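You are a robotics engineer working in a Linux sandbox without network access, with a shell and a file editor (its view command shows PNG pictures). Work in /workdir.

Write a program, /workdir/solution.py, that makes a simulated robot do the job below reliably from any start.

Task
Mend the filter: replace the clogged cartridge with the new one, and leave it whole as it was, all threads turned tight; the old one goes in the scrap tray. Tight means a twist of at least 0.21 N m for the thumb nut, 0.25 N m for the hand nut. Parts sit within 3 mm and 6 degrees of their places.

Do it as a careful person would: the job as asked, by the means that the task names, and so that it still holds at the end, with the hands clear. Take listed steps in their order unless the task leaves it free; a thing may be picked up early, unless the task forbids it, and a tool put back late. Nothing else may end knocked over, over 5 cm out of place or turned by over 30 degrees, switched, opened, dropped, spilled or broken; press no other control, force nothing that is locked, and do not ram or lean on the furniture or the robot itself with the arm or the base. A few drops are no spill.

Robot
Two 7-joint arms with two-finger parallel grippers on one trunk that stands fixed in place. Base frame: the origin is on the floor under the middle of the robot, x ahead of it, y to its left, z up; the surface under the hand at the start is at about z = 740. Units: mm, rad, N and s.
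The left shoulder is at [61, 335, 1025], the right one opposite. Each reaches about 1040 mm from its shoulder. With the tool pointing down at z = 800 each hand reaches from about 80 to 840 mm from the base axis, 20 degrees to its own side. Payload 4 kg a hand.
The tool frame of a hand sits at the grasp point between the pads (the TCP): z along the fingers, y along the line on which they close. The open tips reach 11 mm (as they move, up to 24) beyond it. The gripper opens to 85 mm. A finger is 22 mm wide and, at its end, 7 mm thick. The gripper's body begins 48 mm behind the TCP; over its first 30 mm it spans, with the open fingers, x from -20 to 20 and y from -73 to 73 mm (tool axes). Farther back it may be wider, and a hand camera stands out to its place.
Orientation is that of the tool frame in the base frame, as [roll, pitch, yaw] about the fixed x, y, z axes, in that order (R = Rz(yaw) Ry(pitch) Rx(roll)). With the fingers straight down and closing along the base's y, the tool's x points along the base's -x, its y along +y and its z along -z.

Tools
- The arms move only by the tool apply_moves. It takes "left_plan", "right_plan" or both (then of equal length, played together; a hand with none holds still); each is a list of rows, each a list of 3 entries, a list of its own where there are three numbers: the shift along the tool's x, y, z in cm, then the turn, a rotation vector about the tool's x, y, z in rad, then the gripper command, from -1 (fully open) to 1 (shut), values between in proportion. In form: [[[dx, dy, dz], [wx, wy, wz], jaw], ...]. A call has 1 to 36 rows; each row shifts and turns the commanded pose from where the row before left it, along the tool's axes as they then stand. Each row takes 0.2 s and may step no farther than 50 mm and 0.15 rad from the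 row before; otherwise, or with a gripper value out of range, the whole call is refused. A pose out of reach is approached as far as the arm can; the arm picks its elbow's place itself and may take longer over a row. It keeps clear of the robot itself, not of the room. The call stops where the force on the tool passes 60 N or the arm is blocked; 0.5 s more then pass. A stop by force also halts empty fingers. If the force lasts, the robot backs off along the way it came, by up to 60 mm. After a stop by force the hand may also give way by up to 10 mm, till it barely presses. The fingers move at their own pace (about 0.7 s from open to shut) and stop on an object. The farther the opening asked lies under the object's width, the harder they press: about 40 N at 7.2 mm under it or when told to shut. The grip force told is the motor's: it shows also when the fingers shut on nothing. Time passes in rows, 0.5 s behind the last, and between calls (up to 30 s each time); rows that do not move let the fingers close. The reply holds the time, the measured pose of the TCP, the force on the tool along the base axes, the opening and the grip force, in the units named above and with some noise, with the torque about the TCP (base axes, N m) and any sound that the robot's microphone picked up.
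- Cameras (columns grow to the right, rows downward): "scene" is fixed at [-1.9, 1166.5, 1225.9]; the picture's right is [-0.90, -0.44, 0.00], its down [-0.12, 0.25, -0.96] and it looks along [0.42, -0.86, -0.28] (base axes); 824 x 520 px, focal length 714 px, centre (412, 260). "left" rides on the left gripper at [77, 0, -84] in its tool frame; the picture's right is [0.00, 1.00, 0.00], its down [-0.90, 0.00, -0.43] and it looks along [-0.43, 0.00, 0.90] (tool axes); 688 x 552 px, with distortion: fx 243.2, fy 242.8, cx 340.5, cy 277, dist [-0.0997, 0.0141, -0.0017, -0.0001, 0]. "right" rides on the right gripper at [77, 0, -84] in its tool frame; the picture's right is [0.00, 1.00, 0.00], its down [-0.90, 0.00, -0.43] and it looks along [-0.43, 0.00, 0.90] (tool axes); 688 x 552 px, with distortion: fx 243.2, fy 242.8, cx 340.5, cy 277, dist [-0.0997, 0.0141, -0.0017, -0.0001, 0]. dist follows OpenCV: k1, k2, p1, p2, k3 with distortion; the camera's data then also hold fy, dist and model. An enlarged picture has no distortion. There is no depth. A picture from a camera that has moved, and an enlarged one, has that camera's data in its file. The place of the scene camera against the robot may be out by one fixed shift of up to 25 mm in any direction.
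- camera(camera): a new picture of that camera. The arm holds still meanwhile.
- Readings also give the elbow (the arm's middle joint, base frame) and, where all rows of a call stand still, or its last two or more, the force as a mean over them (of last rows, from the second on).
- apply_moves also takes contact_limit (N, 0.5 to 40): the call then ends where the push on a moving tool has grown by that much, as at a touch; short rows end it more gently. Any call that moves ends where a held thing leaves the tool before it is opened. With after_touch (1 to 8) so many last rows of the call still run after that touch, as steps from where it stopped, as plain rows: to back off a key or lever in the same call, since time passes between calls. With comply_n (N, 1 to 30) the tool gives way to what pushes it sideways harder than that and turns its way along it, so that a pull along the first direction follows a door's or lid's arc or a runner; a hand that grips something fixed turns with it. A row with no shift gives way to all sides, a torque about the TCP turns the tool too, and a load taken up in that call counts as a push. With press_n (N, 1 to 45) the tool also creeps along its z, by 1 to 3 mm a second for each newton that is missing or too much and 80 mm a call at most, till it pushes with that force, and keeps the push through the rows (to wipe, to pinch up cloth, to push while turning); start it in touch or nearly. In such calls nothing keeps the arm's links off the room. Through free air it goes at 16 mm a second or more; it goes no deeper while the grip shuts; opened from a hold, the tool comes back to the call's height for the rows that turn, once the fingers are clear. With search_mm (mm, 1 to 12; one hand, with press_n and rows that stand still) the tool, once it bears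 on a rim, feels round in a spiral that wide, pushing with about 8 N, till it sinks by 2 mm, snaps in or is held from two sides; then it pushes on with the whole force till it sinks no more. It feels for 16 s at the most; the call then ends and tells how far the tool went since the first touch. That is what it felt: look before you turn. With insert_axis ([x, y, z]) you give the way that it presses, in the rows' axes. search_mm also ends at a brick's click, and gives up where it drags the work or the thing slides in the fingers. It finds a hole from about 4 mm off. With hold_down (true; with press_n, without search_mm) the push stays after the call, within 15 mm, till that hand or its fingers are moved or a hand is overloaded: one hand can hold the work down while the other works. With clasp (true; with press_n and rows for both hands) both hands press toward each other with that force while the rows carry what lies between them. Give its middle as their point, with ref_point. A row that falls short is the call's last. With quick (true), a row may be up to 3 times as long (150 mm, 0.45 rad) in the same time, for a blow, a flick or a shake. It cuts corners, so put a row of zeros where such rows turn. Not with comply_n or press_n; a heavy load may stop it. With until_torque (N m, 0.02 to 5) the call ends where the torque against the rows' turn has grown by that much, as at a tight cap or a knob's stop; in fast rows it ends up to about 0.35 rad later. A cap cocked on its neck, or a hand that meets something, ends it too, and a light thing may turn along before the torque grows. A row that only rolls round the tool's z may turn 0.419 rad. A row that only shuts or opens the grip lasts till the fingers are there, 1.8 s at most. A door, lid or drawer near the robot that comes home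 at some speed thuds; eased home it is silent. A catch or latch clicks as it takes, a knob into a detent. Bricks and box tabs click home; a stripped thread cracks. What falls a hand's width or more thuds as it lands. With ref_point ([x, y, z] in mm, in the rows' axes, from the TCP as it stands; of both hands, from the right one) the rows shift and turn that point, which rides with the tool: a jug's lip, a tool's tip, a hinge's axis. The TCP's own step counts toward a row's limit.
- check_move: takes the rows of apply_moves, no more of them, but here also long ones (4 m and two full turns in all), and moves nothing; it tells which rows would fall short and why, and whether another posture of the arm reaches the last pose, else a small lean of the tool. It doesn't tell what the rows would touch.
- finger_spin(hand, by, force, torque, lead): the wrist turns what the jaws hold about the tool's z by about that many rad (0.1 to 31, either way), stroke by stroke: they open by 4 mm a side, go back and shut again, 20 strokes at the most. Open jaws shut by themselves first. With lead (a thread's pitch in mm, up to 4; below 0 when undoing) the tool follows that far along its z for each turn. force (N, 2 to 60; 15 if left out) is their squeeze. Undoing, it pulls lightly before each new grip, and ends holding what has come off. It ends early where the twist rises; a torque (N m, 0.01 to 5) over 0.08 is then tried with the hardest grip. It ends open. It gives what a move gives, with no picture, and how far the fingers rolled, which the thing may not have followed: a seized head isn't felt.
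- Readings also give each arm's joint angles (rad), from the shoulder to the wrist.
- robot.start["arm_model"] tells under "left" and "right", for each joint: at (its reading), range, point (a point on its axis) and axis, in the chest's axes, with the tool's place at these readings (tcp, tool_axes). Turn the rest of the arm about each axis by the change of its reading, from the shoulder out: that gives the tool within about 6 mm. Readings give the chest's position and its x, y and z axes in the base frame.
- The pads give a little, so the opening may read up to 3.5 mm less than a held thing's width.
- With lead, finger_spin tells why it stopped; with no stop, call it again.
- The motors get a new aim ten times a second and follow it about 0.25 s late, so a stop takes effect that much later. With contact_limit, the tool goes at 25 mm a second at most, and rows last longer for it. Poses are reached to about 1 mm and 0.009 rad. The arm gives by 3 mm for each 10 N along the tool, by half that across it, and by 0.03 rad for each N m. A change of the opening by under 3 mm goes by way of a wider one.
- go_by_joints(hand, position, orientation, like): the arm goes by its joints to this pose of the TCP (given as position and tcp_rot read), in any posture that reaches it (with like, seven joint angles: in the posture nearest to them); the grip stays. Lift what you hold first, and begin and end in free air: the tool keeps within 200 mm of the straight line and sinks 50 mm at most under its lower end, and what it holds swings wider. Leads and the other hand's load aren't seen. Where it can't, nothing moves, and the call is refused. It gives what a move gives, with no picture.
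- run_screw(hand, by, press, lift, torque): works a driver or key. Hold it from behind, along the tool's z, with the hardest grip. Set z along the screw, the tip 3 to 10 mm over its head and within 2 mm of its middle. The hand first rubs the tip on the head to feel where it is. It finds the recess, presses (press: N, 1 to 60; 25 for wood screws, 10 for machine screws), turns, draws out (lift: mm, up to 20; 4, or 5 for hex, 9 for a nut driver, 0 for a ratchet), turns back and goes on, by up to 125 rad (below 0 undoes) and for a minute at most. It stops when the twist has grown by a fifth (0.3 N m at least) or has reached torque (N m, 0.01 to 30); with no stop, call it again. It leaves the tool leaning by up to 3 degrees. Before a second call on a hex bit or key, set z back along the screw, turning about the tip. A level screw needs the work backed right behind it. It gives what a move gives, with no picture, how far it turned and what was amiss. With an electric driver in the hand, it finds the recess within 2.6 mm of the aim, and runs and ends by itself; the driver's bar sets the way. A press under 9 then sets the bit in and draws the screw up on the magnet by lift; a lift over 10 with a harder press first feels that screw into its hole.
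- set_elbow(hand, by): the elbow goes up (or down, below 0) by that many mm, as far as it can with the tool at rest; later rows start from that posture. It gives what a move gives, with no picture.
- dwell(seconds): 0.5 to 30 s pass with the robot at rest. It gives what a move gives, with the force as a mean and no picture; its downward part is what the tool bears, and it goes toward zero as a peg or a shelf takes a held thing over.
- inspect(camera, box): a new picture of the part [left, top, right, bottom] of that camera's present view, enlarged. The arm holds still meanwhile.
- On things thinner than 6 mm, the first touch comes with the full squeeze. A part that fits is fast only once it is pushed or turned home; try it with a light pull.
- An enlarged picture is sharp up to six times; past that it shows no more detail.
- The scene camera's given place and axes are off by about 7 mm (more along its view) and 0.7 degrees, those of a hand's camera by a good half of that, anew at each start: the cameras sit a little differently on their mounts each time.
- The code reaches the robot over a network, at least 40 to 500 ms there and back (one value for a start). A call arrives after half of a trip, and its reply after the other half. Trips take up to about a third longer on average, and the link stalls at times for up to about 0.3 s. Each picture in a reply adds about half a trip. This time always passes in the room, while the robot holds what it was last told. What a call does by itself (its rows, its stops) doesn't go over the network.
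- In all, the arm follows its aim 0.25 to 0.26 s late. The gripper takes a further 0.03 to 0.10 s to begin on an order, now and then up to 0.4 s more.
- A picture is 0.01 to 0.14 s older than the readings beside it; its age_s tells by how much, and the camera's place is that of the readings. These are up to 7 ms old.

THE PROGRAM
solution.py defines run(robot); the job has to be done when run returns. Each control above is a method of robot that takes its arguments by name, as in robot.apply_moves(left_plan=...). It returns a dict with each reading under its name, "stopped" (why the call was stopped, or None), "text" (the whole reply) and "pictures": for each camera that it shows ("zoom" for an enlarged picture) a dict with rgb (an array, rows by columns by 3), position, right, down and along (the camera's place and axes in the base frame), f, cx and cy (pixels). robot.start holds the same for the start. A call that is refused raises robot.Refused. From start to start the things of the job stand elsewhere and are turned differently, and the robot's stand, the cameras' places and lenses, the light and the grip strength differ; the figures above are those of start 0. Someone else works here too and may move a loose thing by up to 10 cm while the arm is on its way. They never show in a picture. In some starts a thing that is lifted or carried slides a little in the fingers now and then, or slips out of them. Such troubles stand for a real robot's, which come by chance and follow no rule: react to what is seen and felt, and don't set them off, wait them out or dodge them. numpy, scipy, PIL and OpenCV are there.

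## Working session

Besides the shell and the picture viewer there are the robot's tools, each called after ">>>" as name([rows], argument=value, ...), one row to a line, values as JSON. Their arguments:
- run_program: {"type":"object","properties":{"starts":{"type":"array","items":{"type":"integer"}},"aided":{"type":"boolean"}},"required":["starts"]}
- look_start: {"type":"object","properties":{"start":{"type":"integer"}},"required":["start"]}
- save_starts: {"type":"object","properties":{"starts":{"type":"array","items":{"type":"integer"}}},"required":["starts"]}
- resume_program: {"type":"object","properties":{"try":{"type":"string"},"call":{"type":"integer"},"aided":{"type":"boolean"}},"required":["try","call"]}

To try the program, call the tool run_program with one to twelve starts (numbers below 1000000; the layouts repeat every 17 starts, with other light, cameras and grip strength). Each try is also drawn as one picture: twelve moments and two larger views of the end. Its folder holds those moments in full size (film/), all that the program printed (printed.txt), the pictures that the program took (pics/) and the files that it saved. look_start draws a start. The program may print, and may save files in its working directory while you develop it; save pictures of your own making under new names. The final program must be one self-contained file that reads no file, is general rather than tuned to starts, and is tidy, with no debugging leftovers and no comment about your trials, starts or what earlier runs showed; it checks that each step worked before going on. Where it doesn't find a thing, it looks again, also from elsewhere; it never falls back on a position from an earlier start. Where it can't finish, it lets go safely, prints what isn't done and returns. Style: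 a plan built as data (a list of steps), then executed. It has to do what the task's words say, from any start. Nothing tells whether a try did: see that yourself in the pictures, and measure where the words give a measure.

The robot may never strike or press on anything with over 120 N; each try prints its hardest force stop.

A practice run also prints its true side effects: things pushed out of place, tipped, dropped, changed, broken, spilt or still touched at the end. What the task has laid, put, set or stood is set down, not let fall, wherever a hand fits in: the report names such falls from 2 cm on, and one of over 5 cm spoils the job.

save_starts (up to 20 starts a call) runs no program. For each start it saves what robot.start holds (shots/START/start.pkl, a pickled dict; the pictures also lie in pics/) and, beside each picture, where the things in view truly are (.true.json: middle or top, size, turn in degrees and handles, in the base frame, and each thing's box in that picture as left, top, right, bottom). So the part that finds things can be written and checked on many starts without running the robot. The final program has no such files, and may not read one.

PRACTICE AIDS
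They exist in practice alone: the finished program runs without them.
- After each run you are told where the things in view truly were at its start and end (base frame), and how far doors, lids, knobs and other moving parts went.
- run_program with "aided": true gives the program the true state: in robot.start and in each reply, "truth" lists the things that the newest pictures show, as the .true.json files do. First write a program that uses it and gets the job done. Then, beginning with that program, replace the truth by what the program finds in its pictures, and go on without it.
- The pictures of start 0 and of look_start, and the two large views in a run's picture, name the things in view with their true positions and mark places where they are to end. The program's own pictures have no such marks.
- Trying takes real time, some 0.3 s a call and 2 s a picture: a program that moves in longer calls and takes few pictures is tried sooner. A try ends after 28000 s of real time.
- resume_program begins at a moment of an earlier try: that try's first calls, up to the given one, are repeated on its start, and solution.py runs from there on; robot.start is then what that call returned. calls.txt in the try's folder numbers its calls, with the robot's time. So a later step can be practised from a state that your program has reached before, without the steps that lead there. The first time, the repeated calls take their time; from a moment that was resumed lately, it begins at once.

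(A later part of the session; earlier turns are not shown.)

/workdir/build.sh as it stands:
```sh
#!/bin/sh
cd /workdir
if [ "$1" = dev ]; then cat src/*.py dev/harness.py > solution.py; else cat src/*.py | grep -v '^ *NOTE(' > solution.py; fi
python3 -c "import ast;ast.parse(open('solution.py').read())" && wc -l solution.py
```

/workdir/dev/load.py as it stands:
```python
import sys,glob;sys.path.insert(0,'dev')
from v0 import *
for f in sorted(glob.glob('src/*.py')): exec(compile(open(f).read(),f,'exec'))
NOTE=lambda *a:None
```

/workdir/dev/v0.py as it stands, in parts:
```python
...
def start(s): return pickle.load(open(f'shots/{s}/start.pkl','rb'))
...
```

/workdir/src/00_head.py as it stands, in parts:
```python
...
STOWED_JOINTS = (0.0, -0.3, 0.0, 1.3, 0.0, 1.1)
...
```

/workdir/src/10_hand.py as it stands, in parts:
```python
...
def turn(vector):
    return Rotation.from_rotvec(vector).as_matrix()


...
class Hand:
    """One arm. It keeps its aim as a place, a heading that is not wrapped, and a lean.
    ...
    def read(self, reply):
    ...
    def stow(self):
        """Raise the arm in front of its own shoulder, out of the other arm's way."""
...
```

>>> run_program(starts=[100,101,102,103,104,105,106,107,108,109,110,111])

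```text
start 100: the program ran to its end; ended at 1289 s after 655 calls; force stops 0; side effects: none; picture: runs/022_start100/film.png
truly, at the start (base frame, mm): filter head middle [411.0, 28.0, 827.0], turned -62.0 degrees; new cartridge middle [469.0, 201.0, 778.0], turned -81.0 degrees; carbon cartridge middle [428.0, -3.0, 804.0], turned -62.0 degrees; clamp bar middle [411.0, 28.0, 841.0], turned -62.0 degrees; filter cover middle [411.0, 28.0, 829.0], turned -62.0 degrees; sealing washer middle [411.0, 28.0, 898.0], turned -62.0 degrees; thumb nut middle [411.0, 28.0, 854.0], turned -62.0 degrees; hand nut middle [411.0, 28.0, 913.0], turned -62.0 degrees; clogged cartridge middle [394.0, 60.0, 804.0], turned -62.0 degrees; scrap top [606.0, -224.0, 744.0], turned -88.0 degrees; scrap tray middle [606.0, -224.0, 757.0], turned -88.0 degrees; filter leaflet middle [695.0, 293.0, 873.0], turned -94.0 degrees
truly, at the end (base frame, mm): filter head middle [411.0, 28.0, 827.0], turned -62.0 degrees; new cartridge middle [393.0, 60.0, 804.0], turned -81.0 degrees; carbon cartridge middle [428.0, -3.0, 804.0], turned -62.0 degrees; clamp bar middle [410.0, 28.0, 841.0], turned -62.0 degrees; filter cover middle [411.0, 28.0, 829.0], turned -62.0 degrees; sealing washer middle [410.0, 28.0, 898.0], turned -62.0 degrees; thumb nut middle [411.0, 28.0, 854.0], turned 87.0 degrees; hand nut middle [411.0, 28.0, 913.0], turned 53.0 degrees; clogged cartridge middle [592.0, -195.0, 782.0], turned -45.0 degrees

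start 101: the program ran to its end; ended at 1559 s after 738 calls; force stops 0; side effects: none; picture: runs/022_start101/film.png
truly, at the start (base frame, mm): filter head middle [424.0, 146.0, 827.0], turned -103.0 degrees; new cartridge middle [382.0, 417.0, 778.0], turned 54.0 degrees; carbon cartridge middle [416.0, 111.0, 804.0], turned -103.0 degrees; clamp bar middle [424.0, 146.0, 841.0], turned -103.0 degrees; filter cover middle [424.0, 146.0, 829.0], turned -103.0 degrees; sealing washer middle [424.0, 146.0, 898.0], turned -103.0 degrees; thumb nut middle [424.0, 146.0, 854.0], turned -103.0 degrees; hand nut middle [424.0, 146.0, 913.0], turned -103.0 degrees; clogged cartridge middle [432.0, 181.0, 804.0], turned -103.0 degrees; scrap top [358.0, -100.0, 744.0], turned -59.0 degrees; scrap tray middle [358.0, -100.0, 757.0], turned -59.0 degrees; filter leaflet middle [676.0, 549.0, 873.0], turned -107.0 degrees
truly, at the end (base frame, mm): filter head middle [424.0, 146.0, 827.0], turned -103.0 degrees; new cartridge middle [432.0, 182.0, 804.0], turned 37.0 degrees; carbon cartridge middle [416.0, 111.0, 804.0], turned -103.0 degrees; clamp bar middle [423.0, 146.0, 841.0], turned -103.0 degrees; filter cover middle [424.0, 145.0, 829.0], turned -100.0 degrees; sealing washer middle [424.0, 146.0, 898.0], turned -102.0 degrees; thumb nut middle [424.0, 146.0, 854.0], turned -28.0 degrees; hand nut middle [424.0, 146.0, 913.0], turned 13.0 degrees; clogged cartridge middle [358.0, -100.0, 782.0], turned -103.0 degrees; scrap top [358.0, -100.0, 744.0], turned -59.0 degrees; scrap tray middle [358.0, -100.0, 757.0], turned -59.0 degrees
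unscrew: the thumb nut slipped out of the fingers

start 102: the program ran to its end; ended at 1208 s after 645 calls; force stops 0; side effects: none; picture: runs/022_start102/film.png
truly, at the start (base frame, mm): filter head middle [454.0, 168.0, 827.0], turned -106.0 degrees; new cartridge middle [441.0, 406.0, 778.0], turned 110.0 degrees; carbon cartridge middle [444.0, 133.0, 804.0], turned -106.0 degrees; clamp bar middle [454.0, 168.0, 841.0], turned -106.0 degrees; filter cover middle [454.0, 168.0, 829.0], turned -106.0 degrees; sealing washer middle [454.0, 168.0, 898.0], turned -106.0 degrees; thumb nut middle [454.0, 168.0, 854.0], turned -106.0 degrees; hand nut middle [454.0, 168.0, 913.0], turned -106.0 degrees; clogged cartridge middle [464.0, 202.0, 804.0], turned -106.0 degrees; scrap top [508.0, -101.0, 744.0], turned -82.0 degrees; scrap tray middle [508.0, -101.0, 757.0], turned -82.0 degrees; filter leaflet middle [750.0, 246.0, 873.0], turned -95.0 degrees
truly, at the end (base frame, mm): filter head middle [454.0, 168.0, 827.0], turned -106.0 degrees; new cartridge middle [464.0, 202.0, 804.0], turned 108.0 degrees; carbon cartridge middle [444.0, 133.0, 804.0], turned -106.0 degrees; clamp bar middle [454.0, 168.0, 841.0], turned -107.0 degrees; filter cover middle [454.0, 168.0, 829.0], turned -106.0 degrees; sealing washer middle [454.0, 167.0, 898.0], turned -106.0 degrees; thumb nut middle [454.0, 168.0, 854.0], turned 1.0 degrees; hand nut middle [454.0, 168.0, 913.0], turned 6.0 degrees; clogged cartridge middle [511.0, -102.0, 782.0], turned -106.0 degrees; scrap top [508.0, -101.0, 744.0], turned -82.0 degrees; filter leaflet middle [750.0, 246.0, 873.0], turned -95.0 degrees; scrap tray middle [508.0, -101.0, 757.0],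 turned -82.0 degrees

start 103: the program ran to its end; ended at 1251 s after 662 calls; force stops 0; side effects: none; picture: runs/022_start103/film.png
truly, at the start (base frame, mm): filter head middle [411.0, 195.0, 827.0], turned -40.0 degrees; new cartridge middle [466.0, 420.0, 778.0], turned 25.0 degrees; carbon cartridge middle [439.0, 172.0, 804.0], turned -40.0 degrees; clamp bar middle [411.0, 195.0, 841.0], turned -40.0 degrees; filter cover middle [411.0, 195.0, 829.0], turned -40.0 degrees; sealing washer middle [411.0, 195.0, 898.0], turned -40.0 degrees; thumb nut middle [411.0, 195.0, 854.0], turned -40.0 degrees; hand nut middle [411.0, 195.0, 913.0], turned -40.0 degrees; clogged cartridge middle [384.0, 218.0, 804.0], turned -40.0 degrees; scrap top [431.0, -91.0, 744.0], turned -88.0 degrees; scrap tray middle [431.0, -91.0, 757.0], turned -88.0 degrees; filter leaflet middle [714.0, 438.0, 873.0], turned -91.0 degrees
truly, at the end (base frame, mm): filter head middle [411.0, 195.0, 827.0], turned -40.0 degrees; new cartridge middle [383.0, 218.0, 804.0], turned 32.0 degrees; carbon cartridge middle [438.0, 171.0, 804.0], turned -40.0 degrees; clamp bar middle [411.0, 195.0, 841.0], turned -40.0 degrees; filter cover middle [411.0, 195.0, 829.0], turned -40.0 degrees; sealing washer middle [410.0, 195.0, 898.0], turned -40.0 degrees; thumb nut middle [411.0, 195.0, 854.0], turned 43.0 degrees; hand nut middle [411.0, 195.0, 913.0], turned 72.0 degrees; clogged cartridge middle [431.0, -94.0, 782.0], turned -40.0 degrees; scrap top [431.0, -91.0, 744.0], turned -88.0 degrees; scrap tray middle [431.0, -91.0, 757.0], turned -88.0 degrees

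start 104: the program ran to its end; ended at 1202 s after 617 calls; force stops 0; side effects: none; picture: runs/022_start104/film.png
truly, at the start (base frame, mm): filter head middle [609.0, 55.0, 827.0], turned -82.0 degrees; new cartridge middle [426.0, 284.0, 778.0], turned 105.0 degrees; carbon cartridge middle [614.0, 20.0, 804.0], turned -82.0 degrees; clamp bar middle [609.0, 55.0, 841.0], turned -82.0 degrees; filter cover middle [609.0, 55.0, 829.0], turned -82.0 degrees; sealing washer middle [609.0, 55.0, 898.0], turned -82.0 degrees; thumb nut middle [609.0, 55.0, 854.0], turned -82.0 degrees; hand nut middle [609.0, 55.0, 913.0], turned -82.0 degrees; clogged cartridge middle [604.0, 91.0, 804.0], turned -82.0 degrees; scrap top [533.0, -257.0, 744.0], turned -104.0 degrees; scrap tray middle [533.0, -257.0, 757.0], turned -104.0 degrees
truly, at the end (base frame, mm): filter head middle [609.0, 56.0, 827.0], turned -82.0 degrees; new cartridge middle [604.0, 92.0, 804.0], turned 88.0 degrees; carbon cartridge middle [615.0, 20.0, 804.0], turned -82.0 degrees; clamp bar middle [610.0, 56.0, 841.0], turned -82.0 degrees; filter cover middle [610.0, 56.0, 829.0], turned -82.0 degrees; sealing washer middle [610.0, 56.0, 898.0], turned -85.0 degrees; thumb nut middle [609.0, 56.0, 854.0], turned -30.0 degrees; hand nut middle [609.0, 56.0, 913.0], turned 13.0 degrees; clogged cartridge middle [527.0, -218.0, 782.0], turned -50.0 degrees; scrap top [533.0, -257.0, 744.0], turned -104.0 degrees

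start 105: the program ran to its end; ended at 1325 s after 664 calls; force stops 0; side effects: none; picture: runs/022_start105/film.png
truly, at the start (base frame, mm): filter head middle [392.0, 188.0, 827.0], turned -100.0 degrees; new cartridge middle [290.0, 35.0, 778.0], turned -161.0 degrees; carbon cartridge middle [386.0, 153.0, 804.0], turned -100.0 degrees; clamp bar middle [392.0, 188.0, 841.0], turned -100.0 degrees; filter cover middle [392.0, 188.0, 829.0], turned -100.0 degrees; sealing washer middle [392.0, 188.0, 898.0], turned -100.0 degrees; thumb nut middle [392.0, 188.0, 854.0], turned -100.0 degrees; hand nut middle [392.0, 188.0, 913.0], turned -100.0 degrees; clogged cartridge middle [398.0, 223.0, 804.0], turned -100.0 degrees; scrap top [327.0, -161.0, 744.0], turned -103.0 degrees; filter leaflet middle [689.0, 433.0, 873.0], turned -90.0 degrees; scrap tray middle [327.0, -161.0, 757.0], turned -103.0 degrees
truly, at the end (base frame, mm): filter head middle [392.0, 188.0, 827.0], turned -100.0 degrees; new cartridge middle [398.0, 224.0, 804.0], turned 152.0 degrees; carbon cartridge middle [386.0, 152.0, 804.0], turned -100.0 degrees; clamp bar middle [392.0, 188.0, 841.0], turned -99.0 degrees; filter cover middle [391.0, 188.0, 829.0], turned -100.0 degrees; sealing washer middle [392.0, 189.0, 898.0], turned -102.0 degrees; thumb nut middle [392.0, 188.0, 854.0], turned -48.0 degrees; hand nut middle [392.0, 188.0, 913.0], turned -4.0 degrees; clogged cartridge middle [330.0, -162.0, 782.0], turned -100.0 degrees; scrap top [327.0, -161.0, 744.0], turned -103.0 degrees
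screw_on: the fingers did not close on the thumb nut

start 106: the program ran to its end; ended at 1599 s after 740 calls; force stops 0; side effects: none; picture: runs/022_start106/film.png
truly, at the start (base frame, mm): filter head middle [355.0, 171.0, 827.0], turned -55.0 degrees; new cartridge middle [232.0, 365.0, 778.0], turned 11.0 degrees; carbon cartridge middle [375.0, 142.0, 804.0], turned -55.0 degrees; clamp bar middle [355.0, 171.0, 841.0], turned -55.0 degrees; filter cover middle [355.0, 171.0, 829.0], turned -55.0 degrees; sealing washer middle [355.0, 171.0, 898.0], turned -55.0 degrees; thumb nut middle [355.0, 171.0, 854.0], turned -55.0 degrees; hand nut middle [355.0, 171.0, 913.0], turned -55.0 degrees; clogged cartridge middle [334.0, 201.0, 804.0], turned -55.0 degrees; scrap top [395.0, -134.0, 744.0], turned -100.0 degrees; filter leaflet middle [683.0, 290.0, 873.0], turned -78.0 degrees; scrap tray middle [395.0, -134.0, 757.0], turned -100.0 degrees
truly, at the end (base frame, mm): filter head middle [355.0, 171.0, 827.0], turned -55.0 degrees; new cartridge middle [334.0, 201.0, 804.0], turned 17.0 degrees; carbon cartridge middle [375.0, 142.0, 804.0], turned -56.0 degrees; clamp bar middle [355.0, 171.0, 841.0], turned -56.0 degrees; filter cover middle [355.0, 170.0, 829.0], turned -57.0 degrees; thumb nut middle [355.0, 171.0, 854.0], turned 84.0 degrees; hand nut middle [355.0, 171.0, 913.0], turned 24.0 degrees; clogged cartridge middle [397.0, -136.0, 782.0], turned -55.0 degrees; scrap top [395.0, -134.0, 744.0], turned -100.0 degrees
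unscrew: the thumb nut slipped out of the fingers

start 107: the program ran to its end; ended at 1237 s after 642 calls; force stops 0; side effects: none; picture: runs/022_start107/film.png
truly, at the start (base frame, mm): filter head middle [587.0, 100.0, 827.0], turned -113.0 degrees; new cartridge middle [538.0, 294.0, 778.0], turned 116.0 degrees; carbon cartridge middle [572.0, 67.0, 804.0], turned -113.0 degrees; clamp bar middle [587.0, 100.0, 841.0], turned -113.0 degrees; filter cover middle [587.0, 100.0, 829.0], turned -113.0 degrees; sealing washer middle [587.0, 100.0, 898.0], turned -113.0 degrees; thumb nut middle [587.0, 100.0, 854.0], turned -113.0 degrees; hand nut middle [587.0, 100.0, 913.0], turned -113.0 degrees; clogged cartridge middle [601.0, 133.0, 804.0], turned -113.0 degrees; scrap top [538.0, -248.0, 744.0], turned -55.0 degrees; scrap tray middle [538.0, -248.0, 757.0], turned -55.0 degrees
truly, at the end (base frame, mm): filter head middle [586.0, 100.0, 827.0], turned -113.0 degrees; new cartridge middle [600.0, 133.0, 804.0], turned -20.0 degrees; carbon cartridge middle [572.0, 67.0, 804.0], turned -113.0 degrees; clamp bar middle [586.0, 100.0, 841.0], turned -113.0 degrees; filter cover middle [586.0, 100.0, 829.0], turned -116.0 degrees; sealing washer middle [586.0, 99.0, 898.0], turned -114.0 degrees; thumb nut middle [586.0, 100.0, 854.0], turned -9.0 degrees; hand nut middle [586.0, 100.0, 913.0], turned -116.0 degrees; clogged cartridge middle [518.0, -225.0, 782.0], turned -46.0 degrees; scrap top [538.0, -248.0, 744.0], turned -55.0 degrees

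start 108: the program ran to its end; ended at 1437 s after 724 calls; force stops 0; side effects: none; picture: runs/022_start108/film.png
truly, at the start (base frame, mm): filter head middle [406.0, 129.0, 827.0], turned -52.0 degrees; new cartridge middle [298.0, 337.0, 778.0], turned -105.0 degrees; carbon cartridge middle [428.0, 101.0, 804.0], turned -52.0 degrees; clamp bar middle [406.0, 129.0, 841.0], turned -52.0 degrees; filter cover middle [406.0, 129.0, 829.0], turned -52.0 degrees; sealing washer middle [406.0, 129.0, 898.0], turned -52.0 degrees; thumb nut middle [406.0, 129.0, 854.0], turned -52.0 degrees; hand nut middle [406.0, 129.0, 913.0], turned -52.0 degrees; clogged cartridge middle [383.0, 157.0, 804.0], turned -52.0 degrees; scrap top [374.0, -139.0, 744.0], turned -75.0 degrees; scrap tray middle [374.0, -139.0, 757.0], turned -75.0 degrees; filter leaflet middle [728.0, 445.0, 873.0], turned -92.0 degrees
truly, at the end (base frame, mm): filter head middle [406.0, 129.0, 827.0], turned -52.0 degrees; new cartridge middle [383.0, 158.0, 804.0], turned -58.0 degrees; carbon cartridge middle [429.0, 102.0, 804.0], turned -51.0 degrees; clamp bar middle [405.0, 129.0, 841.0], turned 129.0 degrees; filter cover middle [407.0, 129.0, 829.0], turned -47.0 degrees; thumb nut middle [406.0, 129.0, 854.0], turned 47.0 degrees; hand nut middle [406.0, 129.0, 913.0], turned 61.0 degrees; clogged cartridge middle [377.0, -139.0, 782.0], turned -44.0 degrees; scrap top [374.0, -139.0, 744.0], turned -75.0 degrees; scrap tray middle [374.0, -139.0, 757.0], turned -75.0 degrees
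put_on: the clamp bar has slid in the fingers

start 109: the program ran to its end; ended at 1367 s after 657 calls; force stops 0; side effects: none; picture: runs/022_start109/film.png
truly, at the start (base frame, mm): filter head middle [489.0, 239.0, 827.0], turned -87.0 degrees; new cartridge middle [275.0, 337.0, 778.0], turned -170.0 degrees; carbon cartridge middle [490.0, 203.0, 804.0], turned -87.0 degrees; clamp bar middle [489.0, 239.0, 841.0], turned -87.0 degrees; filter cover middle [489.0, 239.0, 829.0], turned -87.0 degrees; sealing washer middle [489.0, 239.0, 898.0], turned -87.0 degrees; thumb nut middle [489.0, 239.0, 854.0], turned -87.0 degrees; hand nut middle [489.0, 239.0, 913.0], turned -87.0 degrees; clogged cartridge middle [487.0, 275.0, 804.0], turned -87.0 degrees; scrap top [385.0, -52.0, 744.0], turned -100.0 degrees; scrap tray middle [385.0, -52.0, 757.0], turned -100.0 degrees; filter leaflet middle [627.0, 614.0, 873.0], turned -77.0 degrees
truly, at the end (base frame, mm): filter head middle [489.0, 239.0, 827.0], turned -87.0 degrees; new cartridge middle [487.0, 275.0, 804.0], turned -101.0 degrees; carbon cartridge middle [491.0, 203.0, 804.0], turned -87.0 degrees; clamp bar middle [489.0, 239.0, 841.0], turned -87.0 degrees; filter cover middle [489.0, 239.0, 829.0], turned -87.0 degrees; sealing washer middle [488.0, 239.0, 898.0], turned -88.0 degrees; thumb nut middle [489.0, 239.0, 854.0], turned -20.0 degrees; hand nut middle [489.0, 239.0, 913.0], turned -60.0 degrees; clogged cartridge middle [388.0, -53.0, 782.0], turned -87.0 degrees; scrap top [385.0, -52.0, 744.0], turned -100.0 degrees; scrap tray middle [385.0, -52.0, 757.0], turned -100.0 degrees

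start 110: the program ran to its end; ended at 1247 s after 631 calls; force stops 0; side effects: none; picture: runs/022_start110/film.png
truly, at the start (base frame, mm): filter head middle [522.0, 125.0, 827.0], turned -131.0 degrees; new cartridge middle [476.0, 337.0, 778.0], turned 99.0 degrees; carbon cartridge middle [498.0, 98.0, 804.0], turned -131.0 degrees; clamp bar middle [522.0, 125.0, 841.0], turned -131.0 degrees; filter cover middle [522.0, 125.0, 829.0], turned -131.0 degrees; sealing washer middle [522.0, 125.0, 898.0], turned -131.0 degrees; thumb nut middle [522.0, 125.0, 854.0], turned -131.0 degrees; hand nut middle [522.0, 125.0, 913.0], turned -131.0 degrees; clogged cartridge middle [546.0, 152.0, 804.0], turned -131.0 degrees; scrap top [578.0, -160.0, 744.0], turned -117.0 degrees; scrap tray middle [578.0, -160.0, 757.0], turned -117.0 degrees
truly, at the end (base frame, mm): filter head middle [522.0, 125.0, 827.0], turned -131.0 degrees; new cartridge middle [546.0, 151.0, 804.0], turned 49.0 degrees; carbon cartridge middle [498.0, 98.0, 804.0], turned -131.0 degrees; clamp bar middle [522.0, 124.0, 841.0], turned -133.0 degrees; filter cover middle [522.0, 124.0, 829.0], turned -132.0 degrees; sealing washer middle [522.0, 124.0, 898.0], turned -131.0 degrees; thumb nut middle [522.0, 125.0, 854.0], turned -29.0 degrees; hand nut middle [522.0, 125.0, 913.0], turned -54.0 degrees; clogged cartridge middle [566.0, -148.0, 782.0], turned -131.0 degrees; scrap top [578.0, -160.0, 744.0], turned -117.0 degrees; filter leaflet middle [783.0, 247.0, 873.0], turned -85.0 degrees

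start 111: the program ran to its end; ended at 1519 s after 640 calls; force stops 0; side effects: none; picture: runs/022_start111/film.png
truly, at the start (base frame, mm): filter head middle [424.0, 110.0, 827.0], turned -41.0 degrees; new cartridge middle [390.0, 361.0, 778.0], turned -46.0 degrees; carbon cartridge middle [451.0, 86.0, 804.0], turned -41.0 degrees; clamp bar middle [424.0, 110.0, 841.0], turned -41.0 degrees; filter cover middle [424.0, 110.0, 829.0], turned -41.0 degrees; sealing washer middle [424.0, 110.0, 898.0], turned -41.0 degrees; thumb nut middle [424.0, 110.0, 854.0], turned -41.0 degrees; hand nut middle [424.0, 110.0, 913.0], turned -41.0 degrees; clogged cartridge middle [397.0, 134.0, 804.0], turned -41.0 degrees; scrap top [438.0, -191.0, 744.0], turned -87.0 degrees; scrap tray middle [438.0, -191.0, 757.0], turned -87.0 degrees; filter leaflet middle [711.0, 372.0, 873.0], turned -91.0 degrees
truly, at the end (base frame, mm): filter head middle [424.0, 110.0, 827.0], turned -41.0 degrees; new cartridge middle [397.0, 133.0, 804.0], turned -20.0 degrees; carbon cartridge middle [451.0, 86.0, 804.0], turned -42.0 degrees; clamp bar middle [424.0, 110.0, 841.0], turned -41.0 degrees; filter cover middle [424.0, 110.0, 829.0], turned -41.0 degrees; hand nut middle [424.0, 110.0, 913.0], turned 54.0 degrees; clogged cartridge middle [439.0, -194.0, 782.0], turned -41.0 degrees; scrap top [438.0, -191.0, 744.0], turned -87.0 degrees
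```

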